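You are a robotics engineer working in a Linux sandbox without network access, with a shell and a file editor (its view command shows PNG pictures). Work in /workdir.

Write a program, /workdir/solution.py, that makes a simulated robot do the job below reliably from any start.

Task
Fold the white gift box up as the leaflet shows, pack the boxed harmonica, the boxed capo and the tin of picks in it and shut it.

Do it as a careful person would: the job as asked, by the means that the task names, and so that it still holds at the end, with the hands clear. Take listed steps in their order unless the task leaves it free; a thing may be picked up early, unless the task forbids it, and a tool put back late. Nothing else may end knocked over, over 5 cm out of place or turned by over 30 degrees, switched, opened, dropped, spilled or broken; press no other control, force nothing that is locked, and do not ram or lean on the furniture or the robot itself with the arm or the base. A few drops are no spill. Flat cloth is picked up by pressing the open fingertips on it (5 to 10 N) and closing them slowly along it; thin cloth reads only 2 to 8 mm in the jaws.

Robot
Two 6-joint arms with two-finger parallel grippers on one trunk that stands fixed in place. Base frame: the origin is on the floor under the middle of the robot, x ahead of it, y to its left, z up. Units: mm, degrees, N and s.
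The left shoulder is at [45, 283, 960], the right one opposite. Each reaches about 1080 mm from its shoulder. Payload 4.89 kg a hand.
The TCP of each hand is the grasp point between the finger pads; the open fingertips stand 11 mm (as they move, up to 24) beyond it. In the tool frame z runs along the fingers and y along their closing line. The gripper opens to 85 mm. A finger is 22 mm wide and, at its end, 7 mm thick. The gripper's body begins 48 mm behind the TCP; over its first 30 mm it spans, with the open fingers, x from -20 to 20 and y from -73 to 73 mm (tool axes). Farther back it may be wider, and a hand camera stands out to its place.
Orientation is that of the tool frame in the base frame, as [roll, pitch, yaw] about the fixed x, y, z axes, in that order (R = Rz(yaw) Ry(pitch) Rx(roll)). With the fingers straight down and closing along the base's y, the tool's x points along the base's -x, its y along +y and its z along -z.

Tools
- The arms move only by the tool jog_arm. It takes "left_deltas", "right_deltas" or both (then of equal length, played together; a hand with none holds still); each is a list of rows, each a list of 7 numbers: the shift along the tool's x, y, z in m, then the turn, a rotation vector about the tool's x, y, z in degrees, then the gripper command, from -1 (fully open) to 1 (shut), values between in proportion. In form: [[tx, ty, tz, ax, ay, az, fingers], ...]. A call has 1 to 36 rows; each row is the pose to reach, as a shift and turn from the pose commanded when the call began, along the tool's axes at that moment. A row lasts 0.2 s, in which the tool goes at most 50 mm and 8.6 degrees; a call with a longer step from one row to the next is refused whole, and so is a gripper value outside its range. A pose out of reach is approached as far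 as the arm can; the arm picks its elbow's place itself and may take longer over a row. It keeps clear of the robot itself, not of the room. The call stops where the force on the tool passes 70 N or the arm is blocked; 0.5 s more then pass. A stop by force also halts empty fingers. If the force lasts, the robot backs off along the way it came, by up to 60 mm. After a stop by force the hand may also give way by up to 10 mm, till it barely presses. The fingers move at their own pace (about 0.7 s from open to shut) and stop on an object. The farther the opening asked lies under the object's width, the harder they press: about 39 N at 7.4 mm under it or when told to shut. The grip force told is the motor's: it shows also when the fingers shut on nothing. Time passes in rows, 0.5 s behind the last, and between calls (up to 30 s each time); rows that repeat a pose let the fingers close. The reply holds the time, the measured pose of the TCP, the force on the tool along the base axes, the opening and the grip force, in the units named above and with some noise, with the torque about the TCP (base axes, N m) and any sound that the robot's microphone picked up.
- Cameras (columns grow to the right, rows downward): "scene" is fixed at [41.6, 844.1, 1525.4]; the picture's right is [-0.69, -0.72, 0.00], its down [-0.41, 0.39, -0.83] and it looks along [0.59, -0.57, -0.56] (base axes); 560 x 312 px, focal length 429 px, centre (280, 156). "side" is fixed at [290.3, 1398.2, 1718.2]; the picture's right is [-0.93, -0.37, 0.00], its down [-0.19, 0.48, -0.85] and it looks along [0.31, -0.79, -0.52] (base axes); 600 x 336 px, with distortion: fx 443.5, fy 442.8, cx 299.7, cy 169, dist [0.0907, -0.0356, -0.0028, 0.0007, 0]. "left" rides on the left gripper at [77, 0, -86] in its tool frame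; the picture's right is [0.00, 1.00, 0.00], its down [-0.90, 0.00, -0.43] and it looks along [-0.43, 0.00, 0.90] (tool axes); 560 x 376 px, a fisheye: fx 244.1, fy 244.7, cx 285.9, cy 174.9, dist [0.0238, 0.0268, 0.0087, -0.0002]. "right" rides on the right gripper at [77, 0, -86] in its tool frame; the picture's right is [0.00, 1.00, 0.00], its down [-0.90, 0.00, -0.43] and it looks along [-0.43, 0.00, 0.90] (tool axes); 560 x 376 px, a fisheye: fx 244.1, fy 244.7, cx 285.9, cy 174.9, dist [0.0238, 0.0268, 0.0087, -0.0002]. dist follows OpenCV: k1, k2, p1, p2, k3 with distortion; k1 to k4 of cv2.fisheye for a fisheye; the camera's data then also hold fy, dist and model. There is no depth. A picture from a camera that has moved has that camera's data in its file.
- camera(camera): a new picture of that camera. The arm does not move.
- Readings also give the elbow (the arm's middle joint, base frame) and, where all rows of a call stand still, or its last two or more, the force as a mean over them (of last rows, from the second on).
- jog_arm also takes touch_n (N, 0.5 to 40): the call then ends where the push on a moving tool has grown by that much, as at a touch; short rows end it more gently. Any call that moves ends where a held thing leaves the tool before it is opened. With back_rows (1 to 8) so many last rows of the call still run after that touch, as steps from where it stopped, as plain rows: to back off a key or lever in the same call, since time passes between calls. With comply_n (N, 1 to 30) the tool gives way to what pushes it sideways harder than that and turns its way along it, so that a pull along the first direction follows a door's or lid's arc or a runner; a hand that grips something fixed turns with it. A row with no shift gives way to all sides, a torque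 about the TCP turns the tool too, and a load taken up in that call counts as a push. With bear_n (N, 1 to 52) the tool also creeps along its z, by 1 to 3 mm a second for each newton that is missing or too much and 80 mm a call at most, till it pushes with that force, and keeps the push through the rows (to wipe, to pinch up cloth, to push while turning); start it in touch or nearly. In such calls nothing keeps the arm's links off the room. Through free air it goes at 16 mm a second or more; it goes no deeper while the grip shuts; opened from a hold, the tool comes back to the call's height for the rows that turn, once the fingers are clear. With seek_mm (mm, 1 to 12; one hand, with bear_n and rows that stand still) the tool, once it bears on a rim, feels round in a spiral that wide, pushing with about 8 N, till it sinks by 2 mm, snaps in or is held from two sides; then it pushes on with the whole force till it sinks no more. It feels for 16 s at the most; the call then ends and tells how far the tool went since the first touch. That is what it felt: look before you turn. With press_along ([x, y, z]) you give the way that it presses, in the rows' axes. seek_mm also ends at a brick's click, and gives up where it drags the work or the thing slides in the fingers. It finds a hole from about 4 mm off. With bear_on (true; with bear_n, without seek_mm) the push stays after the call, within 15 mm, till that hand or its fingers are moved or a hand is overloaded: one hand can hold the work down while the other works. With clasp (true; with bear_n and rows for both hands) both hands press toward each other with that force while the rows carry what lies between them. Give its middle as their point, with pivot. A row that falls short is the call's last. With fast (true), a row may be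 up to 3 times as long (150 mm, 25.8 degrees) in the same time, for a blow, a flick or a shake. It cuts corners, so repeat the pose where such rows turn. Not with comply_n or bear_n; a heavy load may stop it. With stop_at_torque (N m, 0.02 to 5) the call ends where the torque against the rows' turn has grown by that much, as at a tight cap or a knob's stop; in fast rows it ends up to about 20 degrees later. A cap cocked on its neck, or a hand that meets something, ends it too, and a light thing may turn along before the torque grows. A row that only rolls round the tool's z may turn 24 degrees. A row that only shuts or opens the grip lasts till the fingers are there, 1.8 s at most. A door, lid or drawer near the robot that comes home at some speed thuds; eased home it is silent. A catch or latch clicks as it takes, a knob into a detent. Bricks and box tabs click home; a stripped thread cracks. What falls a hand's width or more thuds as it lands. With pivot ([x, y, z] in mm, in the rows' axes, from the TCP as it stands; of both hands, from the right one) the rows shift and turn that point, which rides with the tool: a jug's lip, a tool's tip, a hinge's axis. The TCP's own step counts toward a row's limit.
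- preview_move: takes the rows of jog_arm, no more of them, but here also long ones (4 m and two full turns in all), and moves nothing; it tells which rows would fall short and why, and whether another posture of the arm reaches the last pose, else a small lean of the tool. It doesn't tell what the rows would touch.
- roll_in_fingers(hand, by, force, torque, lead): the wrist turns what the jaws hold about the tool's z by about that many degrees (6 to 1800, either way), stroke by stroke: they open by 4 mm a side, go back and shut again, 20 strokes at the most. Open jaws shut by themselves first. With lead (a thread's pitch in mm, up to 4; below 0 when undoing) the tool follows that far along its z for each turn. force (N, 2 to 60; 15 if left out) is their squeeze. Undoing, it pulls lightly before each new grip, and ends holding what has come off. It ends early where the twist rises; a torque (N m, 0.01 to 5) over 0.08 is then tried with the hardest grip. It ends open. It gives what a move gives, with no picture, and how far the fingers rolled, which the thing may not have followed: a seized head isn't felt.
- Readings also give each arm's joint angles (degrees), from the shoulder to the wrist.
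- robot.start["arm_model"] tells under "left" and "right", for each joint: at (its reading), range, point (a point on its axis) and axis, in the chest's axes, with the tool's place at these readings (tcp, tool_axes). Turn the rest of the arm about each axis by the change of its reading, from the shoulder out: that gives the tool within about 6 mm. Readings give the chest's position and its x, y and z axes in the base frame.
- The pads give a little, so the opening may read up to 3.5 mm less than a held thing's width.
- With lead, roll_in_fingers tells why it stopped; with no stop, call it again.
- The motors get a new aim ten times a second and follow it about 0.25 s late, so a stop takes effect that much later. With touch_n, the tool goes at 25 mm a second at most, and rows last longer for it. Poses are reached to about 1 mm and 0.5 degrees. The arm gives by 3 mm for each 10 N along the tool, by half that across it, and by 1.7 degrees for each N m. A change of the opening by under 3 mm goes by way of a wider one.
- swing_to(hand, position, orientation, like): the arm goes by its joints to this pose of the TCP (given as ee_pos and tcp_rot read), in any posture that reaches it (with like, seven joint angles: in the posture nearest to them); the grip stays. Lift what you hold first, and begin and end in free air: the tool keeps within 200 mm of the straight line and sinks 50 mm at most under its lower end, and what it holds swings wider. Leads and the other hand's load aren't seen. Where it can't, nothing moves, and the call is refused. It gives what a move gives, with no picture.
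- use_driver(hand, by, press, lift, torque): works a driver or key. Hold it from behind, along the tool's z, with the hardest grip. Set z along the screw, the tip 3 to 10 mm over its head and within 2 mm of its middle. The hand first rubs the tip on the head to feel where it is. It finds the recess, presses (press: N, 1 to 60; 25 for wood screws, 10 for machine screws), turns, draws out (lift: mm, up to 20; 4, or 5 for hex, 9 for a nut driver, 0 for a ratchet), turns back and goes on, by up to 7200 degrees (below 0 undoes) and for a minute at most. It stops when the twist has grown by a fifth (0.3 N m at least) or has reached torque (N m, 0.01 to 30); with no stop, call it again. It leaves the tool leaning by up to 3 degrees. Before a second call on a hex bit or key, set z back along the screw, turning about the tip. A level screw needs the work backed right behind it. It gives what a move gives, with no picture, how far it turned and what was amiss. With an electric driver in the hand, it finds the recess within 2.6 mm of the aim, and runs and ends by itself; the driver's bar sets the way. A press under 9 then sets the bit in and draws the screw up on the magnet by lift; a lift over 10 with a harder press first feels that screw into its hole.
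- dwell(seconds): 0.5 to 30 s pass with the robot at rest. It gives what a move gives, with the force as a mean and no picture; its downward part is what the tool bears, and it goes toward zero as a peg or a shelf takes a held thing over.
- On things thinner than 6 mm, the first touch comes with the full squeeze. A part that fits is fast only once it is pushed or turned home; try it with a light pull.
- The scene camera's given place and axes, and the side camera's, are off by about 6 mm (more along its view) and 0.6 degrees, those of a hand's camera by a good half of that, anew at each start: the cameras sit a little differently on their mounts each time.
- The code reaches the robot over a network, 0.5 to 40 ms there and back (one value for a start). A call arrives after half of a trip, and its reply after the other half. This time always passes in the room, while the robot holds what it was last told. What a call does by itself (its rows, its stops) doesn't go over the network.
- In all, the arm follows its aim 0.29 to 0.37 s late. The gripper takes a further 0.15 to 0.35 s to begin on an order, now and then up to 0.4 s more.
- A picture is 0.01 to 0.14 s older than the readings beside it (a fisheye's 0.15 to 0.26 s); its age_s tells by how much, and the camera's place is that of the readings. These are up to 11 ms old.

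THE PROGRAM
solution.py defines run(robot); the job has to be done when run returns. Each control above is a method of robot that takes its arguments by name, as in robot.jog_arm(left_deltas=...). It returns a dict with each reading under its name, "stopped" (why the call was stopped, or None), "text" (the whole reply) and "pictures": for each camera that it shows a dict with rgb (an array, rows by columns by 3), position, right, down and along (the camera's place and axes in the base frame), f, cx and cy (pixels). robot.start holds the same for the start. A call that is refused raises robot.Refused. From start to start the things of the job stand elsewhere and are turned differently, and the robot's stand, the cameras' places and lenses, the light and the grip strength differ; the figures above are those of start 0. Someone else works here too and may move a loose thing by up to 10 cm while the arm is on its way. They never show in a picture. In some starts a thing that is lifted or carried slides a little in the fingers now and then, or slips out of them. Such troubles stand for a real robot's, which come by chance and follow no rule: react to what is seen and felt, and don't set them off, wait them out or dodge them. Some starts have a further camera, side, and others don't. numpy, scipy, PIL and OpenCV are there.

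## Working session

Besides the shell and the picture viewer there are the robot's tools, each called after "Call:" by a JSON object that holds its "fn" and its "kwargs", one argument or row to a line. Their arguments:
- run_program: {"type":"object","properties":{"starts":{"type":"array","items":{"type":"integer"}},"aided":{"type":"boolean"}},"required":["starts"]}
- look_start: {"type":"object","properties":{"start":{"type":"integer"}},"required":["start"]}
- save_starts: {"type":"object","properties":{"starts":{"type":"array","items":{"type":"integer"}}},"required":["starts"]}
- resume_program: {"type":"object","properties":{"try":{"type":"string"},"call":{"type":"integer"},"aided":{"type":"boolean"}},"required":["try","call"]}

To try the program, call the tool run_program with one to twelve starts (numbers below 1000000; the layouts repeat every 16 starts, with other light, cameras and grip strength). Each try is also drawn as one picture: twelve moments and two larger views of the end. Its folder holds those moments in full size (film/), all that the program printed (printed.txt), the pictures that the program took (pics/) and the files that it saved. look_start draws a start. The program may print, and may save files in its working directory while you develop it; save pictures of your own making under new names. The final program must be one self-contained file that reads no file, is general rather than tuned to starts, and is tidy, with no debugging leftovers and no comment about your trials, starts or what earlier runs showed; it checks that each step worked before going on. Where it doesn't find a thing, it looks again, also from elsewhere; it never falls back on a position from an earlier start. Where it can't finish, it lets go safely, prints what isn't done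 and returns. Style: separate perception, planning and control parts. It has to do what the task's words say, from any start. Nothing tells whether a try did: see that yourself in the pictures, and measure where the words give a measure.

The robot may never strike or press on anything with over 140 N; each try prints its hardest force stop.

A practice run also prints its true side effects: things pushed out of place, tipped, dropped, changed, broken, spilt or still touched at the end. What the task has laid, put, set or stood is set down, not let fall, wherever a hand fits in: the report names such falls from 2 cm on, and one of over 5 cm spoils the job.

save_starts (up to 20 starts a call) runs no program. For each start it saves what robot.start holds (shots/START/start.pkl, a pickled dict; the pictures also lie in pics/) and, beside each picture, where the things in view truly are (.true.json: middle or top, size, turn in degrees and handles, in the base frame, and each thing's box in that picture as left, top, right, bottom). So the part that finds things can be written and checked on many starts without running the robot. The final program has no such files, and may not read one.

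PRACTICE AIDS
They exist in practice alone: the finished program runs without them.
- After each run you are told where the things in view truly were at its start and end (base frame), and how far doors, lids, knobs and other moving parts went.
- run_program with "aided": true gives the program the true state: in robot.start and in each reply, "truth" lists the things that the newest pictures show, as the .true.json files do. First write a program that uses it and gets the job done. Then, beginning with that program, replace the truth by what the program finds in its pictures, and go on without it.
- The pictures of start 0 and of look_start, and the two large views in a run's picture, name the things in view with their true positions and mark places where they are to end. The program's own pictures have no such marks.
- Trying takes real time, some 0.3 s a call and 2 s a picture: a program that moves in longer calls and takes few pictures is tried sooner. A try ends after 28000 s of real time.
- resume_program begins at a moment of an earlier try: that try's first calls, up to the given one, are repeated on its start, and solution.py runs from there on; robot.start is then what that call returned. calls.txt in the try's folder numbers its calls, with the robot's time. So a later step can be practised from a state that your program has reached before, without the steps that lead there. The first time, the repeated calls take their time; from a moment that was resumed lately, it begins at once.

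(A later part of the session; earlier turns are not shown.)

Call:
{"fn": "run_program", "kwargs": {
  "starts": [1,1004,1048,1003,1063,1038,1056,10,5,1057,1017,14],
  "aided": true
}}

```text
start 1: the program ran to its end; ended at 412 s after 147 calls; force stops 0; side effects: fan box is still touched; picture: runs/084_start1/film.png
truly, at the start (base frame, mm): white gift box middle [846.0, -147.0, 741.0], turned 13.0 degrees; boxed harmonica middle [789.0, 303.0, 750.0], turned 168.0 degrees; white gift box inside top [846.0, -146.0, 743.0], turned 13.0 degrees; boxed capo middle [898.0, -417.0, 749.0], turned -103.0 degrees; tin of picks middle [912.0, 454.0, 748.0], turned -70.0 degrees; white gift box left front ear middle [766.0, -282.0, 741.0], turned to -0.0 degrees (shut 90.0, open 0.0); white gift box lid flap middle [772.0, 169.0, 741.0], turned to -0.0 degrees (shut 90.0, open 0.0); white gift box left side middle [741.0, -172.0, 741.0], turned to -0.0 degrees (shut 90.0, open 0.0); white gift box front wall middle [872.0, -258.0, 741.0], turned to -0.0 degrees (shut 90.0, open 0.0); white gift box wall top middle [879.0, -287.0, 741.0], turned to -0.0 degrees (shut 90.0, open 0.0); white gift box inner wall middle [885.0, -316.0, 741.0], turned to -0.0 degrees (shut 90.0, open 0.0); white gift box left back ear middle [715.0, -62.0, 741.0], turned to 0.0 degrees (shut 90.0, open 0.0); white gift box left lid wing middle [700.0, 49.0, 741.0], turned to 0.0 degrees (shut 90.0, open 0.0); white gift box lid middle [796.0, 68.0, 741.0], turned to -0.0 degrees (shut 90.0, open 0.0); white gift box right lid wing middle [890.0, 93.0, 741.0], turned to 0.0 degrees (shut 90.0, open 0.0); white gift box back wall middle [820.0, -37.0, 741.0],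 turned to -0.0 degrees (shut 90.0, open 0.0)
truly, at the end (base frame, mm): white gift box middle [823.0, -71.0, 741.0], turned -1.0 degrees; boxed harmonica middle [790.0, 386.0, 750.0], turned 168.0 degrees; white gift box inside top [823.0, -70.0, 743.0], turned -1.0 degrees; boxed capo middle [898.0, -417.0, 749.0], turned -103.0 degrees; tin of picks middle [912.0, 454.0, 748.0], turned -70.0 degrees; white gift box back wall middle [825.0, 42.0, 742.0], turned to 0.3 degrees (shut 90.0, open 0.0); white gift box right side middle [905.0, -73.0, 768.0], turned to 88.7 degrees (shut 90.0, open 0.0); white gift box left side middle [741.0, -70.0, 768.0], turned to 88.7 degrees (shut 90.0, open 0.0); white gift box right back ear middle [913.0, 39.0, 768.0], turned to -11.7 degrees (shut 90.0, open 0.0); white gift box left back ear middle [730.0, 40.0, 768.0], turned to -26.8 degrees (shut 90.0, open 0.0); white gift box inner wall middle [821.0, -151.0, 770.0], turned to 100.3 degrees (shut 90.0, open 0.0); white gift box wall top middle [821.0, -155.0, 795.0], turned to 78.8 degrees (shut 90.0, open 0.0); white gift box front wall middle [821.0, -158.0, 768.0], turned to 89.6 degrees (shut 90.0, open 0.0); white gift box right front ear middle [874.0, -156.0, 769.0], turned to 89.6 degrees (shut 90.0, open 0.0); white gift box left front ear middle [769.0, -154.0, 769.0], turned to 89.6 degrees (shut 90.0, open 0.0); white gift box lid middle [827.0, 150.0, 742.0], turned to -0.3 degrees (shut 90.0, open 0.0)
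truly, parts that move: white gift box left front ear turns from 90 (shut) to 0 (open) degrees: -0 at the start, -50.2 to 152.8 on the way, 89.6 at the end; white gift box lid flap turns from 90 (shut) to 0 (open) degrees: -0 at the start, -0 to -0 on the way, 0 at the end; white gift box left side turns from 90 (shut) to 0 (open) degrees: -0 at the start, -0 to 152.2 on the way, 88.7 at the end; white gift box front wall turns from 90 (shut) to 0 (open) degrees: -0 at the start, -0.1 to 93.7 on the way, 89.6 at the end; white gift box wall top turns from 90 (shut) to 0 (open) degrees: -0 at the start, -0 to 80.2 on the way, 78.8 at the end; white gift box inner wall turns from 90 (shut) to 0 (open) degrees: -0 at the start, -0 to 126 on the way, 100.3 at the end; white gift box left back ear turns from 90 (shut) to 0 (open) degrees: 0 at the start, -50.2 to 0.1 on the way, -26.8 at the end; white gift box left lid wing turns from 90 (shut) to 0 (open) degrees: 0 at the start, -0.1 to 0 on the way, -0.1 at the end
OK 0:25s 1:87s 2:256s 3:290s 4:412s

start 1004: the program ran to its end; ended at 414 s after 157 calls; force stops 0; side effects: fan box is still touched; picture: runs/084_start1004/film.png
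truly, at the start (base frame, mm): white gift box middle [770.0, -162.0, 741.0], turned 8.0 degrees; boxed harmonica middle [624.0, 323.0, 750.0], turned -177.0 degrees; white gift box inside top [770.0, -160.0, 743.0], turned 8.0 degrees; boxed capo middle [677.0, -499.0, 749.0], turned -8.0 degrees; tin of picks middle [790.0, 259.0, 748.0], turned -103.0 degrees; white gift box lid flap middle [725.0, 160.0, 741.0], turned to -0.0 degrees (shut 90.0, open 0.0); white gift box left side middle [663.0, -176.0, 741.0], turned to -0.0 degrees (shut 90.0, open 0.0); white gift box left front ear middle [678.0, -288.0, 741.0], turned to -0.0 degrees (shut 90.0, open 0.0); white gift box lid middle [739.0, 58.0, 741.0], turned to 0.0 degrees (shut 90.0, open 0.0); white gift box left back ear middle [647.0, -65.0, 741.0], turned to 0.0 degrees (shut 90.0, open 0.0); white gift box left lid wing middle [642.0, 48.0, 741.0], turned to 0.0 degrees (shut 90.0, open 0.0); white gift box right lid wing middle [836.0, 74.0, 741.0], turned to 0.0 degrees (shut 90.0, open 0.0); white gift box front wall middle [785.0, -274.0, 741.0], turned to -0.0 degrees (shut 90.0, open 0.0); white gift box wall top middle [789.0, -303.0, 741.0], turned to -0.0 degrees (shut 90.0, open 0.0); yellow t-shirt middle [950.0, 444.0, 775.0], its own corners (two of the hem, then the upper outer ends) [[945.0, 363.0, 742.0], [927.0, 439.0, 741.0], [1048.0, 460.0, 741.0], [877.0, 383.0, 743.0]], the middle of its top edge [1002.0, 536.0, 742.0], 17% lying open; white gift box inner wall middle [793.0, -332.0, 741.0], turned to -0.0 degrees (shut 90.0, open 0.0)
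truly, at the end (base frame, mm): white gift box middle [674.0, -74.0, 741.0], turned -1.0 degrees; boxed harmonica middle [625.0, 385.0, 750.0], turned -177.0 degrees; white gift box inside top [674.0, -72.0, 743.0], turned -1.0 degrees; boxed capo middle [677.0, -499.0, 749.0], turned -8.0 degrees; tin of picks middle [833.0, 289.0, 748.0], turned -103.0 degrees; white gift box back wall middle [676.0, 40.0, 742.0], turned to 0.4 degrees (shut 90.0, open 0.0); white gift box right side middle [756.0, -75.0, 768.0], turned to 88.7 degrees (shut 90.0, open 0.0); white gift box left side middle [592.0, -72.0, 768.0], turned to 88.8 degrees (shut 90.0, open 0.0); white gift box right back ear middle [764.0, 37.0, 768.0], turned to -12.6 degrees (shut 90.0, open 0.0); white gift box left back ear middle [579.0, 36.0, 768.0], turned to -29.8 degrees (shut 90.0, open 0.0); white gift box inner wall middle [673.0, -153.0, 770.0], turned to 100.2 degrees (shut 90.0, open 0.0); white gift box wall top middle [673.0, -157.0, 795.0], turned to 78.9 degrees (shut 90.0, open 0.0); white gift box front wall middle [673.0, -161.0, 768.0], turned to 89.6 degrees (shut 90.0, open 0.0); white gift box right front ear middle [725.0, -158.0, 769.0], turned to 89.6 degrees (shut 90.0, open 0.0); white gift box left front ear middle [620.0, -156.0, 769.0], turned to 89.6 degrees (shut 90.0, open 0.0); white gift box lid middle [677.0, 148.0, 742.0], turned to -0.4 degrees (shut 90.0, open 0.0)
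truly, parts that move: white gift box lid flap turns from 90 (shut) to 0 (open) degrees: -0 at the start, -0 to -0 on the way, 0 at the end; white gift box left side turns from 90 (shut) to 0 (open) degrees: -0 at the start, -0 to 153.6 on the way, 88.8 at the end; white gift box left front ear turns from 90 (shut) to 0 (open) degrees: -0 at the start, -54.9 to 155.2 on the way, 89.6 at the end; white gift box lid turns from 90 (shut) to 0 (open) degrees: 0 at the start, -0.5 to 0 on the way, -0.4 at the end; white gift box left back ear turns from 90 (shut) to 0 (open) degrees: 0 at the start, -54.9 to 0.1 on the way, -29.8 at the end; white gift box left lid wing turns from 90 (shut) to 0 (open) degrees: 0 at the start, 0 to 0 on the way, 0 at the end; white gift box right lid wing turns from 90 (shut) to 0 (open) degrees: 0 at the start, 0 to 0 on the way, -0 at the end; white gift box front wall turns from 90 (shut) to 0 (open) degrees: -0 at the start, -0.1 to 90.7 on the way, 89.6 at the end
OK 0:26s 1:104s 2:273s 3:306s 4:414s

start 1048: the program ran to its end; ended at 403 s after 148 calls; force stops 0; side effects: fan box is still touched; picture: runs/084_start1048/film.png
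truly, at the start (base frame, mm): white gift box middle [799.0, -13.0, 741.0], turned 12.0 degrees; boxed harmonica middle [806.0, 431.0, 750.0], turned -96.0 degrees; white gift box inside top [799.0, -11.0, 743.0], turned 12.0 degrees; boxed capo middle [717.0, -306.0, 749.0], turned -84.0 degrees; tin of picks middle [668.0, 430.0, 748.0], turned -38.0 degrees; white gift box lid flap middle [732.0, 305.0, 741.0], turned to -0.0 degrees (shut 90.0, open 0.0); white gift box left front ear middle [716.0, -145.0, 741.0], turned to -0.0 degrees (shut 90.0, open 0.0); white gift box left side middle [693.0, -35.0, 741.0], turned to -0.0 degrees (shut 90.0, open 0.0); white gift box left lid wing middle [657.0, 187.0, 741.0], turned to 0.0 degrees (shut 90.0, open 0.0); white gift box lid middle [754.0, 204.0, 741.0], turned to 0.0 degrees (shut 90.0, open 0.0); white gift box right lid wing middle [848.0, 227.0, 741.0], turned to 0.0 degrees (shut 90.0, open 0.0); white gift box left back ear middle [670.0, 75.0, 741.0], turned to 0.0 degrees (shut 90.0, open 0.0); white gift box front wall middle [822.0, -124.0, 741.0], turned to -0.0 degrees (shut 90.0, open 0.0); white gift box wall top middle [828.0, -153.0, 741.0], turned to -0.0 degrees (shut 90.0, open 0.0); white gift box inner wall middle [834.0, -182.0, 741.0], turned to -0.0 degrees (shut 90.0, open 0.0); white gift box back wall middle [776.0, 98.0, 741.0], turned to -0.0 degrees (shut 90.0, open 0.0)
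truly, at the end (base frame, mm): white gift box middle [726.0, -74.0, 741.0], turned -1.0 degrees; boxed harmonica middle [806.0, 431.0, 750.0], turned -96.0 degrees; white gift box inside top [726.0, -72.0, 743.0], turned -1.0 degrees; boxed capo middle [716.0, -357.0, 749.0], turned -85.0 degrees; tin of picks middle [668.0, 430.0, 748.0], turned -38.0 degrees; white gift box back wall middle [727.0, 40.0, 742.0], turned to 0.4 degrees (shut 90.0, open 0.0); white gift box left side middle [644.0, -72.0, 768.0], turned to 88.8 degrees (shut 90.0, open 0.0); white gift box right side middle [808.0, -75.0, 768.0], turned to 88.8 degrees (shut 90.0, open 0.0); white gift box right back ear middle [816.0, 37.0, 768.0], turned to -13.2 degrees (shut 90.0, open 0.0); white gift box left back ear middle [633.0, 38.0, 768.0], turned to -25.3 degrees (shut 90.0, open 0.0); white gift box inner wall middle [725.0, -153.0, 770.0], turned to 100.1 degrees (shut 90.0, open 0.0); white gift box wall top middle [725.0, -157.0, 795.0], turned to 79.0 degrees (shut 90.0, open 0.0); white gift box front wall middle [724.0, -160.0, 768.0], turned to 89.6 degrees (shut 90.0, open 0.0); white gift box left front ear middle [672.0, -156.0, 769.0], turned to 89.6 degrees (shut 90.0, open 0.0); white gift box right front ear middle [777.0, -158.0, 769.0], turned to 89.6 degrees (shut 90.0, open 0.0); white gift box lid middle [729.0, 148.0, 742.0], turned to -0.4 degrees (shut 90.0, open 0.0)
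truly, parts that move: white gift box lid flap turns from 90 (shut) to 0 (open) degrees: -0 at the start, -0 to -0 on the way, -0 at the end; white gift box left front ear turns from 90 (shut) to 0 (open) degrees: -0 at the start, -47.8 to 157 on the way, 89.6 at the end; white gift box left side turns from 90 (shut) to 0 (open) degrees: -0 at the start, -0 to 151.5 on the way, 88.8 at the end; white gift box left lid wing turns from 90 (shut) to 0 (open) degrees: 0 at the start, 0 to 0 on the way, 0 at the end; white gift box lid turns from 90 (shut) to 0 (open) degrees: 0 at the start, -0.4 to 0 on the way, -0.4 at the end; white gift box right lid wing turns from 90 (shut) to 0 (open) degrees: 0 at the start, 0 to 0 on the way, 0 at the end; white gift box left back ear turns from 90 (shut) to 0 (open) degrees: 0 at the start, -47.7 to 0.1 on the way, -25.3 at the end; white gift box front wall turns from 90 (shut) to 0 (open) degrees: -0 at the start, -0.1 to 91.7 on the way, 89.6 at the end
OK 0:27s 1:89s 2:257s 3:290s 4:403s

start 1003: the program ran to its end; ended at 379 s after 137 calls; force stops 0; side effects: fan box is still touched; picture: runs/084_start1003/film.png
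truly, at the start (base frame, mm): white gift box middle [780.0, -125.0, 741.0], turned 13.0 degrees; boxed harmonica middle [863.0, 390.0, 750.0], turned -107.0 degrees; white gift box inside top [780.0, -124.0, 743.0], turned 13.0 degrees; boxed capo middle [783.0, -374.0, 749.0], turned -16.0 degrees; tin of picks middle [667.0, 381.0, 748.0], turned 171.0 degrees; white gift box left side middle [675.0, -151.0, 741.0], turned to -0.0 degrees (shut 90.0, open 0.0); white gift box left front ear middle [701.0, -260.0, 741.0], turned to -0.0 degrees (shut 90.0, open 0.0); white gift box left back ear middle [649.0, -41.0, 741.0], turned to 0.0 degrees (shut 90.0, open 0.0); white gift box front wall middle [806.0, -235.0, 741.0], turned to -0.0 degrees (shut 90.0, open 0.0); white gift box wall top middle [813.0, -265.0, 741.0], turned to -0.0 degrees (shut 90.0, open 0.0); white gift box back wall middle [753.0, -15.0, 741.0], turned to -0.0 degrees (shut 90.0, open 0.0); white gift box inner wall middle [820.0, -293.0, 741.0], turned to -0.0 degrees (shut 90.0, open 0.0); white gift box lid flap middle [704.0, 190.0, 741.0], turned to -0.0 degrees (shut 90.0, open 0.0); white gift box left lid wing middle [633.0, 70.0, 741.0], turned to 0.0 degrees (shut 90.0, open 0.0); white gift box right side middle [885.0, -100.0, 741.0], turned to -0.0 degrees (shut 90.0, open 0.0); white gift box lid middle [728.0, 90.0, 741.0], turned to 0.0 degrees (shut 90.0, open 0.0)
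truly, at the end (base frame, mm): white gift box middle [724.0, -76.0, 741.0], turned -2.0 degrees; boxed harmonica middle [863.0, 390.0, 750.0], turned -107.0 degrees; white gift box inside top [725.0, -75.0, 743.0], turned -2.0 degrees; boxed capo middle [784.0, -404.0, 749.0], turned -16.0 degrees; tin of picks middle [667.0, 381.0, 748.0], turned 171.0 degrees; white gift box back wall middle [728.0, 37.0, 742.0], turned to 0.4 degrees (shut 90.0, open 0.0); white gift box right side middle [807.0, -79.0, 768.0], turned to 88.7 degrees (shut 90.0, open 0.0); white gift box left side middle [642.0, -74.0, 768.0], turned to 88.7 degrees (shut 90.0, open 0.0); white gift box right back ear middle [817.0, 33.0, 768.0], turned to -13.0 degrees (shut 90.0, open 0.0); white gift box left back ear middle [640.0, 38.0, 768.0], turned to -12.9 degrees (shut 90.0, open 0.0); white gift box inner wall middle [722.0, -156.0, 769.0], turned to 98.9 degrees (shut 90.0, open 0.0); white gift box wall top middle [722.0, -160.0, 795.0], turned to 80.2 degrees (shut 90.0, open 0.0); white gift box front wall middle [722.0, -163.0, 768.0], turned to 89.5 degrees (shut 90.0, open 0.0); white gift box right front ear middle [774.0, -161.0, 769.0], turned to 89.6 degrees (shut 90.0, open 0.0); white gift box left front ear middle [669.0, -158.0, 769.0], turned to 89.6 degrees (shut 90.0, open 0.0); white gift box lid middle [732.0, 145.0, 742.0], turned to -0.4 degrees (shut 90.0, open 0.0)
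truly, parts that move: white gift box left side turns from 90 (shut) to 0 (open) degrees: -0 at the start, -0 to 146.1 on the way, 88.7 at the end; white gift box left front ear turns from 90 (shut) to 0 (open) degrees: -0 at the start, -27.6 to 156.6 on the way, 89.6 at the end; white gift box left back ear turns from 90 (shut) to 0 (open) degrees: 0 at the start, -27.6 to 0.1 on the way, -12.9 at the end; white gift box front wall turns from 90 (shut) to 0 (open) degrees: -0 at the start, -0.1 to 90.6 on the way, 89.5 at the end; white gift box wall top turns from 90 (shut) to 0 (open) degrees: -0 at the start, -0 to 80.7 on the way, 80.2 at the end; white gift box back wall turns from 90 (shut) to 0 (open) degrees: -0 at the start, -0 to 0.4 on the way, 0.4 at the end; white gift box inner wall turns from 90 (shut) to 0 (open) degrees: -0 at the start, -0 to 124.1 on the way, 98.9 at the end; white gift box lid flap turns from 90 (shut) to 0 (open) degrees: -0 at the start, -0 to -0 on the way, 0 at the end
OK 0:25s 1:84s 2:252s 3:287s 4:379s

start 1063: the program ran to its end; ended at 405 s after 138 calls; force stops 0; side effects: fan box is still touched; picture: runs/084_start1063/film.png
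truly, at the start (base frame, mm): white gift box middle [749.0, -28.0, 741.0], turned -1.0 degrees; boxed harmonica middle [735.0, 454.0, 750.0], turned 16.0 degrees; white gift box inside top [749.0, -26.0, 743.0], turned -1.0 degrees; boxed capo middle [690.0, -362.0, 749.0], turned -20.0 degrees; tin of picks middle [602.0, 396.0, 748.0], turned -149.0 degrees; white gift box left front ear middle [639.0, -138.0, 741.0], turned to -0.0 degrees (shut 90.0, open 0.0); white gift box wall top middle [746.0, -171.0, 741.0], turned to -0.0 degrees (shut 90.0, open 0.0); white gift box front wall middle [747.0, -141.0, 741.0], turned to -0.0 degrees (shut 90.0, open 0.0); white gift box inner wall middle [746.0, -200.0, 741.0], turned to -0.0 degrees (shut 90.0, open 0.0); white gift box left side middle [641.0, -26.0, 741.0], turned to -0.0 degrees (shut 90.0, open 0.0); white gift box right front ear middle [855.0, -143.0, 741.0], turned to -0.0 degrees (shut 90.0, open 0.0); white gift box right side middle [858.0, -30.0, 741.0], turned to -0.0 degrees (shut 90.0, open 0.0); white gift box lid flap middle [756.0, 297.0, 741.0], turned to -0.0 degrees (shut 90.0, open 0.0); white gift box left back ear middle [644.0, 87.0, 741.0], turned to 0.0 degrees (shut 90.0, open 0.0); white gift box left lid wing middle [656.0, 199.0, 741.0], turned to 0.0 degrees (shut 90.0, open 0.0); white gift box back wall middle [752.0, 85.0, 741.0], turned to -0.0 degrees (shut 90.0, open 0.0)
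truly, at the end (base frame, mm): white gift box middle [671.0, -73.0, 741.0], turned -1.0 degrees; boxed harmonica middle [735.0, 454.0, 750.0], turned 16.0 degrees; white gift box inside top [671.0, -71.0, 743.0], turned -1.0 degrees; boxed capo middle [690.0, -362.0, 749.0], turned -20.0 degrees; tin of picks middle [602.0, 396.0, 748.0], turned -149.0 degrees; white gift box back wall middle [673.0, 40.0, 742.0], turned to 0.4 degrees (shut 90.0, open 0.0); white gift box right side middle [753.0, -75.0, 768.0], turned to 88.8 degrees (shut 90.0, open 0.0); white gift box left side middle [589.0, -71.0, 768.0], turned to 88.8 degrees (shut 90.0, open 0.0); white gift box right back ear middle [762.0, 37.0, 768.0], turned to -13.2 degrees (shut 90.0, open 0.0); white gift box left back ear middle [585.0, 41.0, 768.0], turned to -13.0 degrees (shut 90.0, open 0.0); white gift box inner wall middle [669.0, -152.0, 770.0], turned to 99.8 degrees (shut 90.0, open 0.0); white gift box wall top middle [669.0, -156.0, 795.0], turned to 79.3 degrees (shut 90.0, open 0.0); white gift box front wall middle [669.0, -160.0, 768.0], turned to 89.6 degrees (shut 90.0, open 0.0); white gift box right front ear middle [722.0, -157.0, 769.0], turned to 89.6 degrees (shut 90.0, open 0.0); white gift box left front ear middle [616.0, -155.0, 769.0], turned to 89.6 degrees (shut 90.0, open 0.0); white gift box lid middle [676.0, 148.0, 742.0], turned to -0.4 degrees (shut 90.0, open 0.0)
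truly, parts that move: white gift box left front ear turns from 90 (shut) to 0 (open) degrees: -0 at the start, -27.9 to 154.7 on the way, 89.6 at the end; white gift box wall top turns from 90 (shut) to 0 (open) degrees: -0 at the start, -1.4 to 80.8 on the way, 79.3 at the end; white gift box front wall turns from 90 (shut) to 0 (open) degrees: -0 at the start, -0.1 to 93.2 on the way, 89.6 at the end; white gift box inner wall turns from 90 (shut) to 0 (open) degrees: -0 at the start, -0 to 126.8 on the way, 99.8 at the end; white gift box left side turns from 90 (shut) to 0 (open) degrees: -0 at the start, -0 to 146.7 on the way, 88.8 at the end; white gift box right front ear turns from 90 (shut) to 0 (open) degrees: -0 at the start, -27.9 to 155.4 on the way, 89.6 at the end; white gift box right side turns from 90 (shut) to 0 (open) degrees: -0 at the start, -0 to 146.7 on the way, 88.8 at the end; white gift box lid flap turns from 90 (shut) to 0 (open) degrees: -0 at the start, -0 to -0 on the way, -0 at the end
OK 0:27s 1:66s 2:236s 3:270s 4:405s

start 1038: the program ran to its end; ended at 398 s after 147 calls; force stops 0; side effects: fan box is still touched; picture: runs/084_start1038/film.png
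truly, at the start (base frame, mm): white gift box middle [800.0, -102.0, 741.0], turned 16.0 degrees; boxed harmonica middle [987.0, 381.0, 750.0], turned 101.0 degrees; white gift box inside top [799.0, -100.0, 743.0], turned 16.0 degrees; boxed capo middle [697.0, -381.0, 749.0], turned -71.0 degrees; tin of picks middle [855.0, 390.0, 748.0], turned 78.0 degrees; white gift box lid flap middle [711.0, 210.0, 741.0], turned to -0.0 degrees (shut 90.0, open 0.0); white gift box lid middle [739.0, 111.0, 741.0], turned to 0.0 degrees (shut 90.0, open 0.0); white gift box left lid wing middle [645.0, 88.0, 741.0], turned to 0.0 degrees (shut 90.0, open 0.0); white gift box left front ear middle [727.0, -240.0, 741.0], turned to -0.0 degrees (shut 90.0, open 0.0); white gift box right lid wing middle [832.0, 141.0, 741.0], turned to 0.0 degrees (shut 90.0, open 0.0); white gift box left side middle [696.0, -132.0, 741.0], turned to -0.0 degrees (shut 90.0, open 0.0); white gift box back wall middle [769.0, 7.0, 741.0], turned to -0.0 degrees (shut 90.0, open 0.0); white gift box left back ear middle [665.0, -23.0, 741.0], turned to 0.0 degrees (shut 90.0, open 0.0); white gift box front wall middle [831.0, -211.0, 741.0], turned to -0.0 degrees (shut 90.0, open 0.0); white gift box wall top middle [839.0, -240.0, 741.0], turned to -0.0 degrees (shut 90.0, open 0.0); white gift box inner wall middle [847.0, -268.0, 741.0], turned to -0.0 degrees (shut 90.0, open 0.0)
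truly, at the end (base frame, mm): white gift box middle [725.0, -77.0, 741.0], turned -1.0 degrees; boxed harmonica middle [987.0, 381.0, 750.0], turned 101.0 degrees; white gift box inside top [725.0, -75.0, 743.0], turned -1.0 degrees; boxed capo middle [697.0, -381.0, 749.0], turned -71.0 degrees; tin of picks middle [855.0, 390.0, 748.0], turned 78.0 degrees; white gift box back wall middle [726.0, 37.0, 742.0], turned to 0.4 degrees (shut 90.0, open 0.0); white gift box right side middle [807.0, -78.0, 768.0], turned to 88.8 degrees (shut 90.0, open 0.0); white gift box left side middle [643.0, -75.0, 768.0], turned to 88.8 degrees (shut 90.0, open 0.0); white gift box right back ear middle [814.0, 34.0, 768.0], turned to -9.9 degrees (shut 90.0, open 0.0); white gift box left back ear middle [635.0, 36.0, 768.0], turned to -18.1 degrees (shut 90.0, open 0.0); white gift box inner wall middle [723.0, -156.0, 770.0], turned to 100.2 degrees (shut 90.0, open 0.0); white gift box wall top middle [723.0, -160.0, 795.0], turned to 78.9 degrees (shut 90.0, open 0.0); white gift box front wall middle [723.0, -163.0, 768.0], turned to 89.6 degrees (shut 90.0, open 0.0); white gift box right front ear middle [776.0, -161.0, 769.0], turned to 89.6 degrees (shut 90.0, open 0.0); white gift box left front ear middle [671.0, -159.0, 769.0], turned to 89.6 degrees (shut 90.0, open 0.0); white gift box lid middle [728.0, 145.0, 742.0], turned to -0.5 degrees (shut 90.0, open 0.0)
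truly, parts that move: white gift box lid flap turns from 90 (shut) to 0 (open) degrees: -0 at the start, -0 to -0 on the way, 0 at the end; white gift box lid turns from 90 (shut) to 0 (open) degrees: 0 at the start, -0.5 to 0 on the way, -0.5 at the end; white gift box left lid wing turns from 90 (shut) to 0 (open) degrees: 0 at the start, 0 to 0 on the way, 0 at the end; white gift box left front ear turns from 90 (shut) to 0 (open) degrees: -0 at the start, -35.9 to 157.4 on the way, 89.6 at the end; white gift box right lid wing turns from 90 (shut) to 0 (open) degrees: 0 at the start, 0 to 0 on the way, 0 at the end; white gift box left side turns from 90 (shut) to 0 (open) degrees: -0 at the start, -0 to 148.6 on the way, 88.8 at the end; white gift box back wall turns from 90 (shut) to 0 (open) degrees: -0 at the start, -0 to 0.4 on the way, 0.4 at the end; white gift box left back ear turns from 90 (shut) to 0 (open) degrees: 0 at the start, -35.9 to 0.1 on the way, -18.1 at the end
OK 0:28s 1:77s 2:248s 3:282s 4:398s

start 1056: the program ran to its end; ended at 402 s after 150 calls; force stops 0; side effects: fan box is still touched; picture: runs/084_start1056/film.png
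truly, at the start (base frame, mm): white gift box middle [833.0, -120.0, 741.0], turned 37.0 degrees; boxed harmonica middle [766.0, 389.0, 750.0], turned 127.0 degrees; white gift box inside top [832.0, -118.0, 743.0], turned 37.0 degrees; boxed capo middle [803.0, -343.0, 749.0], turned -118.0 degrees; tin of picks middle [919.0, 384.0, 748.0], turned 149.0 degrees; white gift box left back ear middle [679.0, -95.0, 741.0], turned to 0.0 degrees (shut 90.0, open 0.0); white gift box lid flap middle [637.0, 139.0, 741.0], turned to -0.0 degrees (shut 90.0, open 0.0); white gift box left lid wing middle [620.0, 1.0, 741.0], turned to 0.0 degrees (shut 90.0, open 0.0); white gift box left side middle [747.0, -185.0, 741.0], turned to -0.0 degrees (shut 90.0, open 0.0); white gift box right lid wing middle [775.0, 119.0, 741.0], turned to 0.0 degrees (shut 90.0, open 0.0); white gift box lid middle [700.0, 57.0, 741.0], turned to -0.0 degrees (shut 90.0, open 0.0); white gift box back wall middle [765.0, -29.0, 741.0], turned to -0.0 degrees (shut 90.0, open 0.0); white gift box left front ear middle [815.0, -274.0, 741.0], turned to -0.0 degrees (shut 90.0, open 0.0); white gift box right back ear middle [851.0, 35.0, 741.0], turned to 0.0 degrees (shut 90.0, open 0.0); white gift box front wall middle [902.0, -210.0, 741.0], turned to -0.0 degrees (shut 90.0, open 0.0)
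truly, at the end (base frame, mm): white gift box middle [772.0, -75.0, 741.0], turned -1.0 degrees; boxed harmonica middle [766.0, 389.0, 750.0], turned 127.0 degrees; white gift box inside top [772.0, -74.0, 743.0], turned -1.0 degrees; boxed capo middle [803.0, -375.0, 749.0], turned -118.0 degrees; tin of picks middle [919.0, 384.0, 748.0], turned 149.0 degrees; white gift box back wall middle [774.0, 38.0, 741.0], turned to 0.3 degrees (shut 90.0, open 0.0); white gift box right side middle [854.0, -77.0, 768.0], turned to 88.8 degrees (shut 90.0, open 0.0); white gift box left side middle [690.0, -74.0, 768.0], turned to 88.8 degrees (shut 90.0, open 0.0); white gift box right back ear middle [862.0, 35.0, 768.0], turned to -13.1 degrees (shut 90.0, open 0.0); white gift box left back ear middle [682.0, 37.0, 768.0], turned to -19.1 degrees (shut 90.0, open 0.0); white gift box inner wall middle [770.0, -155.0, 770.0], turned to 99.9 degrees (shut 90.0, open 0.0); white gift box wall top middle [770.0, -159.0, 795.0], turned to 79.2 degrees (shut 90.0, open 0.0); white gift box front wall middle [770.0, -162.0, 768.0], turned to 89.6 degrees (shut 90.0, open 0.0); white gift box right front ear middle [823.0, -160.0, 769.0], turned to 89.6 degrees (shut 90.0, open 0.0); white gift box left front ear middle [717.0, -158.0, 769.0], turned to 89.6 degrees (shut 90.0, open 0.0); white gift box lid middle [776.0, 146.0, 742.0], turned to -0.3 degrees (shut 90.0, open 0.0)
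truly, parts that move: white gift box left back ear turns from 90 (shut) to 0 (open) degrees: 0 at the start, -37.6 to 0.1 on the way, -19.1 at the end; white gift box lid flap turns from 90 (shut) to 0 (open) degrees: -0 at the start, -0 to -0 on the way, 0 at the end; white gift box left lid wing turns from 90 (shut) to 0 (open) degrees: 0 at the start, -0.3 to 0 on the way, -0.3 at the end; white gift box left side turns from 90 (shut) to 0 (open) degrees: -0 at the start, -0 to 149 on the way, 88.8 at the end; white gift box right lid wing turns from 90 (shut) to 0 (open) degrees: 0 at the start, 0 to 0 on the way, 0 at the end; white gift box lid turns from 90 (shut) to 0 (open) degrees: -0 at the start, -0.5 to -0 on the way, -0.3 at the end; white gift box back wall turns from 90 (shut) to 0 (open) degrees: -0 at the start, -0 to 0.5 on the way, 0.3 at the end; white gift box left front ear turns from 90 (shut) to 0 (open) degrees: -0 at the start, -37.6 to 156.4 on the way, 89.6 at the end
OK 0:28s 1:93s 2:262s 3:295s 4:402s

start 10: the program ran to its end; ended at 368 s after 132 calls; force stops 0; side effects: fan box is still touched; picture: runs/084_start10/film.png
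truly, at the start (base frame, mm): white gift box middle [753.0, -176.0, 741.0], turned -14.0 degrees; boxed harmonica middle [745.0, 370.0, 750.0], turned 90.0 degrees; white gift box inside top [754.0, -175.0, 743.0], turned -14.0 degrees; boxed capo middle [724.0, -469.0, 749.0], turned -179.0 degrees; tin of picks middle [614.0, 300.0, 748.0], turned 21.0 degrees; white gift box left front ear middle [621.0, -259.0, 741.0], turned to -0.0 degrees (shut 90.0, open 0.0); white gift box inner wall middle [711.0, -343.0, 741.0], turned to -0.0 degrees (shut 90.0, open 0.0); white gift box wall top middle [718.0, -315.0, 741.0], turned to -0.0 degrees (shut 90.0, open 0.0); white gift box front wall middle [725.0, -286.0, 741.0], turned to -0.0 degrees (shut 90.0, open 0.0); white gift box left side middle [649.0, -149.0, 741.0], turned to -0.0 degrees (shut 90.0, open 0.0); white gift box lid flap middle [834.0, 138.0, 741.0], turned to -0.0 degrees (shut 90.0, open 0.0); white gift box left lid wing middle [714.0, 66.0, 741.0], turned to 0.0 degrees (shut 90.0, open 0.0); white gift box lid middle [808.0, 38.0, 741.0], turned to 0.0 degrees (shut 90.0, open 0.0); white gift box right front ear middle [830.0, -312.0, 741.0], turned to -0.0 degrees (shut 90.0, open 0.0); white gift box left back ear middle [676.0, -40.0, 741.0], turned to 0.0 degrees (shut 90.0, open 0.0); yellow t-shirt middle [950.0, 444.0, 775.0], its own corners (two of the hem, then the upper outer ends) [[945.0, 363.0, 742.0], [927.0, 439.0, 741.0], [1048.0, 460.0, 741.0], [877.0, 383.0, 743.0]], the middle of its top edge [1002.0, 536.0, 742.0], 17% lying open
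truly, at the end (base frame, mm): white gift box middle [672.0, -106.0, 741.0], turned -1.0 degrees; boxed harmonica middle [745.0, 370.0, 750.0], turned 90.0 degrees; white gift box inside top [672.0, -105.0, 743.0], turned -1.0 degrees; boxed capo middle [724.0, -469.0, 749.0], turned -179.0 degrees; tin of picks middle [614.0, 300.0, 748.0], turned 21.0 degrees; white gift box back wall middle [674.0, 7.0, 742.0], turned to 0.4 degrees (shut 90.0, open 0.0); white gift box right side middle [754.0, -108.0, 768.0], turned to 88.8 degrees (shut 90.0, open 0.0); white gift box left side middle [590.0, -105.0, 768.0], turned to 88.8 degrees (shut 90.0, open 0.0); white gift box right back ear middle [763.0, 3.0, 768.0], turned to -13.9 degrees (shut 90.0, open 0.0); white gift box left back ear middle [584.0, 7.0, 768.0], turned to -15.7 degrees (shut 90.0, open 0.0); white gift box inner wall middle [670.0, -186.0, 770.0], turned to 99.6 degrees (shut 90.0, open 0.0); white gift box wall top middle [670.0, -190.0, 795.0], turned to 79.5 degrees (shut 90.0, open 0.0); white gift box front wall middle [670.0, -193.0, 768.0], turned to 89.6 degrees (shut 90.0, open 0.0); white gift box right front ear middle [723.0, -191.0, 769.0], turned to 89.6 degrees (shut 90.0, open 0.0); white gift box left front ear middle [617.0, -189.0, 769.0], turned to 89.6 degrees (shut 90.0, open 0.0); white gift box lid middle [676.0, 115.0, 742.0], turned to -0.4 degrees (shut 90.0, open 0.0)
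truly, parts that move: white gift box left front ear turns from 90 (shut) to 0 (open) degrees: -0 at the start, -32.3 to 157.9 on the way, 89.6 at the end; white gift box inner wall turns from 90 (shut) to 0 (open) degrees: -0 at the start, -0 to 121.6 on the way, 99.6 at the end; white gift box wall top turns from 90 (shut) to 0 (open) degrees: -0 at the start, -0 to 80.8 on the way, 79.5 at the end; white gift box front wall turns from 90 (shut) to 0 (open) degrees: -0 at the start, -0.1 to 90.8 on the way, 89.6 at the end; white gift box left side turns from 90 (shut) to 0 (open) degrees: -0 at the start, -0 to 147.7 on the way, 88.8 at the end; white gift box lid flap turns from 90 (shut) to 0 (open) degrees: -0 at the start, -0 to -0 on the way, 0 at the end; white gift box left lid wing turns from 90 (shut) to 0 (open) degrees: 0 at the start, 0 to 0 on the way, 0 at the end; white gift box lid turns from 90 (shut) to 0 (open) degrees: 0 at the start, -0.4 to 0 on the way, -0.4 at the end
OK 0:25s 1:65s 2:233s 3:266s 4:368s

start 5: the program ran to its end; ended at 428 s after 154 calls; force stops 0; side effects: fan box is still touched; picture: runs/084_start5/film.png
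truly, at the start (base frame, mm): white gift box middle [774.0, -118.0, 741.0], turned 0.0 degrees; boxed harmonica middle [674.0, 309.0, 750.0], turned 19.0 degrees; white gift box inside top [774.0, -116.0, 743.0], turned 0.0 degrees; boxed capo middle [728.0, -374.0, 749.0], turned -173.0 degrees; tin of picks middle [794.0, 473.0, 748.0], turned -106.0 degrees; white gift box left front ear middle [666.0, -230.0, 741.0], turned to -0.0 degrees (shut 90.0, open 0.0); white gift box inner wall middle [773.0, -291.0, 741.0], turned to -0.0 degrees (shut 90.0, open 0.0); white gift box wall top middle [773.0, -261.0, 741.0], turned to -0.0 degrees (shut 90.0, open 0.0); white gift box front wall middle [774.0, -231.0, 741.0], turned to -0.0 degrees (shut 90.0, open 0.0); white gift box lid flap middle [777.0, 207.0, 741.0], turned to -0.0 degrees (shut 90.0, open 0.0); white gift box left side middle [666.0, -117.0, 741.0], turned to -0.0 degrees (shut 90.0, open 0.0); white gift box left lid wing middle [678.0, 107.0, 741.0], turned to 0.0 degrees (shut 90.0, open 0.0); white gift box right front ear middle [882.0, -231.0, 741.0], turned to -0.0 degrees (shut 90.0, open 0.0); white gift box lid middle [776.0, 103.0, 741.0], turned to 0.0 degrees (shut 90.0, open 0.0); white gift box right side middle [883.0, -119.0, 741.0], turned to -0.0 degrees (shut 90.0, open 0.0); white gift box left back ear middle [667.0, -5.0, 741.0], turned to 0.0 degrees (shut 90.0, open 0.0)
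truly, at the end (base frame, mm): white gift box middle [719.0, -76.0, 741.0], turned -2.0 degrees; boxed harmonica middle [682.0, 379.0, 750.0], turned 19.0 degrees; white gift box inside top [719.0, -74.0, 743.0], turned -2.0 degrees; boxed capo middle [728.0, -374.0, 749.0], turned -173.0 degrees; tin of picks middle [794.0, 473.0, 748.0], turned -106.0 degrees; white gift box back wall middle [723.0, 37.0, 742.0], turned to 0.4 degrees (shut 90.0, open 0.0); white gift box right side middle [801.0, -78.0, 768.0], turned to 88.8 degrees (shut 90.0, open 0.0); white gift box left side middle [637.0, -73.0, 768.0], turned to 88.8 degrees (shut 90.0, open 0.0); white gift box right back ear middle [811.0, 34.0, 768.0], turned to -13.2 degrees (shut 90.0, open 0.0); white gift box left back ear middle [634.0, 38.0, 768.0], turned to -13.1 degrees (shut 90.0, open 0.0); white gift box inner wall middle [717.0, -155.0, 770.0], turned to 99.5 degrees (shut 90.0, open 0.0); white gift box wall top middle [717.0, -159.0, 795.0], turned to 79.6 degrees (shut 90.0, open 0.0); white gift box front wall middle [717.0, -162.0, 768.0], turned to 89.6 degrees (shut 90.0, open 0.0); white gift box right front ear middle [770.0, -161.0, 769.0], turned to 89.6 degrees (shut 90.0, open 0.0); white gift box left front ear middle [664.0, -158.0, 769.0], turned to 89.6 degrees (shut 90.0, open 0.0); white gift box lid middle [725.0, 145.0, 742.0], turned to -0.4 degrees (shut 90.0, open 0.0)
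truly, parts that move: white gift box left front ear turns from 90 (shut) to 0 (open) degrees: -0 at the start, -27.9 to 158.8 on the way, 89.6 at the end; white gift box inner wall turns from 90 (shut) to 0 (open) degrees: -0 at the start, -0 to 126.7 on the way, 99.5 at the end; white gift box wall top turns from 90 (shut) to 0 (open) degrees: -0 at the start, -0 to 81 on the way, 79.6 at the end; white gift box front wall turns from 90 (shut) to 0 (open) degrees: -0 at the start, -0.1 to 90.7 on the way, 89.6 at the end; white gift box lid flap turns from 90 (shut) to 0 (open) degrees: -0 at the start, -0 to -0 on the way, 0 at the end; white gift box left side turns from 90 (shut) to 0 (open) degrees: -0 at the start, -0 to 146.4 on the way, 88.8 at the end; white gift box left lid wing turns from 90 (shut) to 0 (open) degrees: 0 at the start, 0 to 0 on the way, 0 at the end; white gift box right front ear turns from 90 (shut) to 0 (open) degrees: -0 at the start, -27.9 to 155.9 on the way, 89.6 at the end
OK 0:25s 1:86s 2:255s 3:288s 4:428s

start 1057: the program ran to its end; ended at 408 s after 157 calls; force stops 0; side effects: fan box is still touched; picture: runs/084_start1057/film.png
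truly, at the start (base frame, mm): white gift box middle [846.0, -147.0, 741.0], turned 13.0 degrees; boxed harmonica middle [789.0, 303.0, 750.0], turned 168.0 degrees; white gift box inside top [846.0, -146.0, 743.0], turned 13.0 degrees; boxed capo middle [898.0, -417.0, 749.0], turned -103.0 degrees; tin of picks middle [912.0, 454.0, 748.0], turned -70.0 degrees; white gift box left side middle [741.0, -172.0, 741.0], turned to -0.0 degrees (shut 90.0, open 0.0); white gift box left front ear middle [766.0, -282.0, 741.0], turned to -0.0 degrees (shut 90.0, open 0.0); white gift box left back ear middle [715.0, -62.0, 741.0], turned to 0.0 degrees (shut 90.0, open 0.0); white gift box front wall middle [872.0, -258.0, 741.0], turned to -0.0 degrees (shut 90.0, open 0.0); white gift box wall top middle [879.0, -287.0, 741.0], turned to -0.0 degrees (shut 90.0, open 0.0); white gift box back wall middle [820.0, -37.0, 741.0], turned to -0.0 degrees (shut 90.0, open 0.0); white gift box inner wall middle [885.0, -316.0, 741.0], turned to -0.0 degrees (shut 90.0, open 0.0); white gift box left lid wing middle [700.0, 49.0, 741.0], turned to 0.0 degrees (shut 90.0, open 0.0); white gift box lid middle [796.0, 68.0, 741.0], turned to -0.0 degrees (shut 90.0, open 0.0); white gift box right side middle [951.0, -123.0, 741.0], turned to -0.0 degrees (shut 90.0, open 0.0)
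truly, at the end (base frame, mm): white gift box middle [824.0, -75.0, 741.0], turned 0.0 degrees; boxed harmonica middle [790.0, 383.0, 750.0], turned 168.0 degrees; white gift box inside top [824.0, -73.0, 743.0], turned 0.0 degrees; boxed capo middle [871.0, -499.0, 749.0], turned -98.0 degrees; tin of picks middle [912.0, 454.0, 748.0], turned -70.0 degrees; white gift box back wall middle [825.0, 38.0, 741.0], turned to 0.3 degrees (shut 90.0, open 0.0); white gift box right side middle [906.0, -75.0, 768.0], turned to 88.7 degrees (shut 90.0, open 0.0); white gift box left side middle [742.0, -75.0, 768.0], turned to 88.7 degrees (shut 90.0, open 0.0); white gift box right back ear middle [913.0, 36.0, 768.0], turned to -13.1 degrees (shut 90.0, open 0.0); white gift box left back ear middle [736.0, 37.0, 768.0], turned to -13.3 degrees (shut 90.0, open 0.0); white gift box inner wall middle [824.0, -155.0, 770.0], turned to 99.8 degrees (shut 90.0, open 0.0); white gift box wall top middle [824.0, -159.0, 795.0], turned to 79.3 degrees (shut 90.0, open 0.0); white gift box front wall middle [824.0, -162.0, 768.0], turned to 89.6 degrees (shut 90.0, open 0.0); white gift box right front ear middle [877.0, -159.0, 769.0], turned to 89.6 degrees (shut 90.0, open 0.0); white gift box left front ear middle [771.0, -158.0, 769.0], turned to 89.6 degrees (shut 90.0, open 0.0); white gift box lid middle [825.0, 146.0, 742.0], turned to -0.3 degrees (shut 90.0, open 0.0)
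truly, parts that move: white gift box left side turns from 90 (shut) to 0 (open) degrees: -0 at the start, -0 to 146.8 on the way, 88.7 at the end; white gift box left front ear turns from 90 (shut) to 0 (open) degrees: -0 at the start, -28.3 to 155.6 on the way, 89.6 at the end; white gift box left back ear turns from 90 (shut) to 0 (open) degrees: 0 at the start, -28.2 to 0.1 on the way, -13.3 at the end; white gift box front wall turns from 90 (shut) to 0 (open) degrees: -0 at the start, -0.1 to 90.8 on the way, 89.6 at the end; white gift box wall top turns from 90 (shut) to 0 (open) degrees: -0 at the start, -0 to 80.3 on the way, 79.3 at the end; white gift box back wall turns from 90 (shut) to 0 (open) degrees: -0 at the start, -0 to 0.4 on the way, 0.3 at the end; white gift box inner wall turns from 90 (shut) to 0 (open) degrees: -0 at the start, -0 to 122.7 on the way, 99.8 at the end; white gift box left lid wing turns from 90 (shut) to 0 (open) degrees: 0 at the start, -0.2 to 0 on the way, -0.1 at the end
OK 0:27s 1:98s 2:267s 3:300s 4:408s

start 1017: the program ran to its end; ended at 455 s after 148 calls; force stops 0; side effects: fan box is still touched; picture: runs/084_start1017/film.png
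truly, at the start (base frame, mm): white gift box middle [833.0, -132.0, 741.0], turned 30.0 degrees; boxed harmonica middle [859.0, 341.0, 750.0], turned -8.0 degrees; white gift box inside top [832.0, -130.0, 743.0], turned 30.0 degrees; boxed capo middle [858.0, -412.0, 749.0], turned 130.0 degrees; tin of picks middle [937.0, 338.0, 748.0], turned -2.0 degrees; white gift box left back ear middle [683.0, -88.0, 741.0], turned to 0.0 degrees (shut 90.0, open 0.0); white gift box left side middle [739.0, -186.0, 741.0], turned to -0.0 degrees (shut 90.0, open 0.0); white gift box left lid wing middle [636.0, 14.0, 741.0], turned to 0.0 degrees (shut 90.0, open 0.0); white gift box left front ear middle [795.0, -283.0, 741.0], turned to -0.0 degrees (shut 90.0, open 0.0); white gift box back wall middle [776.0, -34.0, 741.0], turned to -0.0 degrees (shut 90.0, open 0.0)
truly, at the end (base frame, mm): white gift box middle [777.0, -73.0, 741.0], turned 0.0 degrees; boxed harmonica middle [859.0, 341.0, 750.0], turned -8.0 degrees; white gift box inside top [777.0, -72.0, 743.0], turned 0.0 degrees; boxed capo middle [858.0, -412.0, 749.0], turned 130.0 degrees; tin of picks middle [937.0, 338.0, 748.0], turned -2.0 degrees; white gift box back wall middle [777.0, 40.0, 742.0], turned to 0.4 degrees (shut 90.0, open 0.0); white gift box right side middle [859.0, -74.0, 768.0], turned to 88.8 degrees (shut 90.0, open 0.0); white gift box left side middle [694.0, -73.0, 768.0], turned to 88.8 degrees (shut 90.0, open 0.0); white gift box right back ear middle [865.0, 38.0, 768.0], turned to -11.3 degrees (shut 90.0, open 0.0); white gift box left back ear middle [686.0, 38.0, 768.0], turned to -18.8 degrees (shut 90.0, open 0.0); white gift box inner wall middle [776.0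, -153.0, 770.0], turned to 100.0 degrees (shut 90.0, open 0.0); white gift box wall top middle [776.0, -157.0, 795.0], turned to 79.1 degrees (shut 90.0, open 0.0); white gift box front wall middle [776.0, -160.0, 768.0], turned to 89.6 degrees (shut 90.0, open 0.0); white gift box right front ear middle [829.0, -157.0, 769.0], turned to 89.6 degrees (shut 90.0, open 0.0); white gift box left front ear middle [723.0, -156.0, 769.0], turned to 89.6 degrees (shut 90.0, open 0.0); white gift box lid middle [778.0, 148.0, 742.0], turned to -0.4 degrees (shut 90.0, open 0.0)
truly, parts that move: white gift box left back ear turns from 90 (shut) to 0 (open) degrees: 0 at the start, -37.1 to 0.1 on the way, -18.8 at the end; white gift box left side turns from 90 (shut) to 0 (open) degrees: -0 at the start, -0 to 148.8 on the way, 88.8 at the end; white gift box left lid wing turns from 90 (shut) to 0 (open) degrees: 0 at the start, -0.3 to 0 on the way, -0.2 at the end; white gift box left front ear turns from 90 (shut) to 0 (open) degrees: -0 at the start, -37.1 to 154.9 on the way, 89.6 at the end; white gift box back wall turns from 90 (shut) to 0 (open) degrees: -0 at the start, -0 to 0.5 on the way, 0.4 at the end; white gift box front wall turns from 90 (shut) to 0 (open) degrees: -0 at the start, -0.1 to 91.5 on the way, 89.6 at the end; white gift box lid flap turns from 90 (shut) to 0 (open) degrees: -0 at the start, -0 to -0 on the way, 0 at the end; white gift box wall top turns from 90 (shut) to 0 (open) degrees: -0 at the start, -0 to 80.6 on the way, 79.1 at the end
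OK 0:29s 1:82s 2:251s 3:285s 4:455s

start 14: the program ran to its end; ended at 387 s after 131 calls; force stops 0; side effects: fan box is still touched; picture: runs/084_start14/film.png
truly, at the start (base frame, mm): white gift box middle [800.0, -102.0, 741.0], turned 16.0 degrees; boxed harmonica middle [987.0, 381.0, 750.0], turned 101.0 degrees; white gift box inside top [799.0, -100.0, 743.0], turned 16.0 degrees; boxed capo middle [697.0, -381.0, 749.0], turned -71.0 degrees; tin of picks middle [855.0, 390.0, 748.0], turned 78.0 degrees; white gift box left front ear middle [727.0, -240.0, 741.0], turned to -0.0 degrees (shut 90.0, open 0.0); white gift box lid flap middle [711.0, 210.0, 741.0], turned to -0.0 degrees (shut 90.0, open 0.0); white gift box left side middle [696.0, -132.0, 741.0], turned to -0.0 degrees (shut 90.0, open 0.0); white gift box inner wall middle [847.0, -268.0, 741.0], turned to -0.0 degrees (shut 90.0, open 0.0); white gift box wall top middle [839.0, -240.0, 741.0], turned to -0.0 degrees (shut 90.0, open 0.0); white gift box front wall middle [831.0, -211.0, 741.0], turned to -0.0 degrees (shut 90.0, open 0.0); white gift box left lid wing middle [645.0, 88.0, 741.0], turned to 0.0 degrees (shut 90.0, open 0.0); white gift box lid middle [739.0, 111.0, 741.0], turned to 0.0 degrees (shut 90.0, open 0.0); white gift box right lid wing middle [832.0, 141.0, 741.0], turned to 0.0 degrees (shut 90.0, open 0.0); white gift box left back ear middle [665.0, -23.0, 741.0], turned to 0.0 degrees (shut 90.0, open 0.0); white gift box right front ear middle [934.0, -181.0, 741.0], turned to -0.0 degrees (shut 90.0, open 0.0)
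truly, at the end (base frame, mm): white gift box middle [719.0, -78.0, 741.0], turned 0.0 degrees; boxed harmonica middle [987.0, 381.0, 750.0], turned 101.0 degrees; white gift box inside top [719.0, -76.0, 743.0], turned 0.0 degrees; boxed capo middle [697.0, -381.0, 749.0], turned -71.0 degrees; tin of picks middle [855.0, 390.0, 748.0], turned 78.0 degrees; white gift box back wall middle [718.0, 35.0, 742.0], turned to 0.4 degrees (shut 90.0, open 0.0); white gift box right side middle [801.0, -77.0, 768.0], turned to 88.8 degrees (shut 90.0, open 0.0); white gift box left side middle [637.0, -79.0, 768.0], turned to 88.8 degrees (shut 90.0, open 0.0); white gift box right back ear middle [807.0, 34.0, 768.0], turned to -13.3 degrees (shut 90.0, open 0.0); white gift box left back ear middle [627.0, 32.0, 768.0], turned to -19.5 degrees (shut 90.0, open 0.0); white gift box inner wall middle [720.0, -158.0, 770.0], turned to 99.6 degrees (shut 90.0, open 0.0); white gift box wall top middle [720.0, -161.0, 795.0], turned to 79.5 degrees (shut 90.0, open 0.0); white gift box front wall middle [720.0, -165.0, 768.0], turned to 89.6 degrees (shut 90.0, open 0.0); white gift box right front ear middle [772.0, -161.0, 769.0], turned to 89.6 degrees (shut 90.0, open 0.0); white gift box left front ear middle [667.0, -162.0, 769.0], turned to 89.6 degrees (shut 90.0, open 0.0); white gift box lid middle [718.0, 143.0, 742.0], turned to -0.4 degrees (shut 90.0, open 0.0)
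truly, parts that move: white gift box left front ear turns from 90 (shut) to 0 (open) degrees: -0 at the start, -38.1 to 155.4 on the way, 89.6 at the end; white gift box lid flap turns from 90 (shut) to 0 (open) degrees: -0 at the start, -0 to -0 on the way, 0 at the end; white gift box left side turns from 90 (shut) to 0 (open) degrees: -0 at the start, -0 to 149.1 on the way, 88.8 at the end; white gift box inner wall turns from 90 (shut) to 0 (open) degrees: -0 at the start, -0 to 122.7 on the way, 99.6 at the end; white gift box wall top turns from 90 (shut) to 0 (open) degrees: -0 at the start, -0 to 80.9 on the way, 79.5 at the end; white gift box front wall turns from 90 (shut) to 0 (open) degrees: -0 at the start, -0.1 to 91.9 on the way, 89.6 at the end; white gift box left lid wing turns from 90 (shut) to 0 (open) degrees: 0 at the start, 0 to 0 on the way, 0 at the end; white gift box lid turns from 90 (shut) to 0 (open) degrees: 0 at the start, -0.5 to 0 on the way, -0.4 at the end
OK 0:27s 1:64s 2:232s 3:265s 4:387s
```

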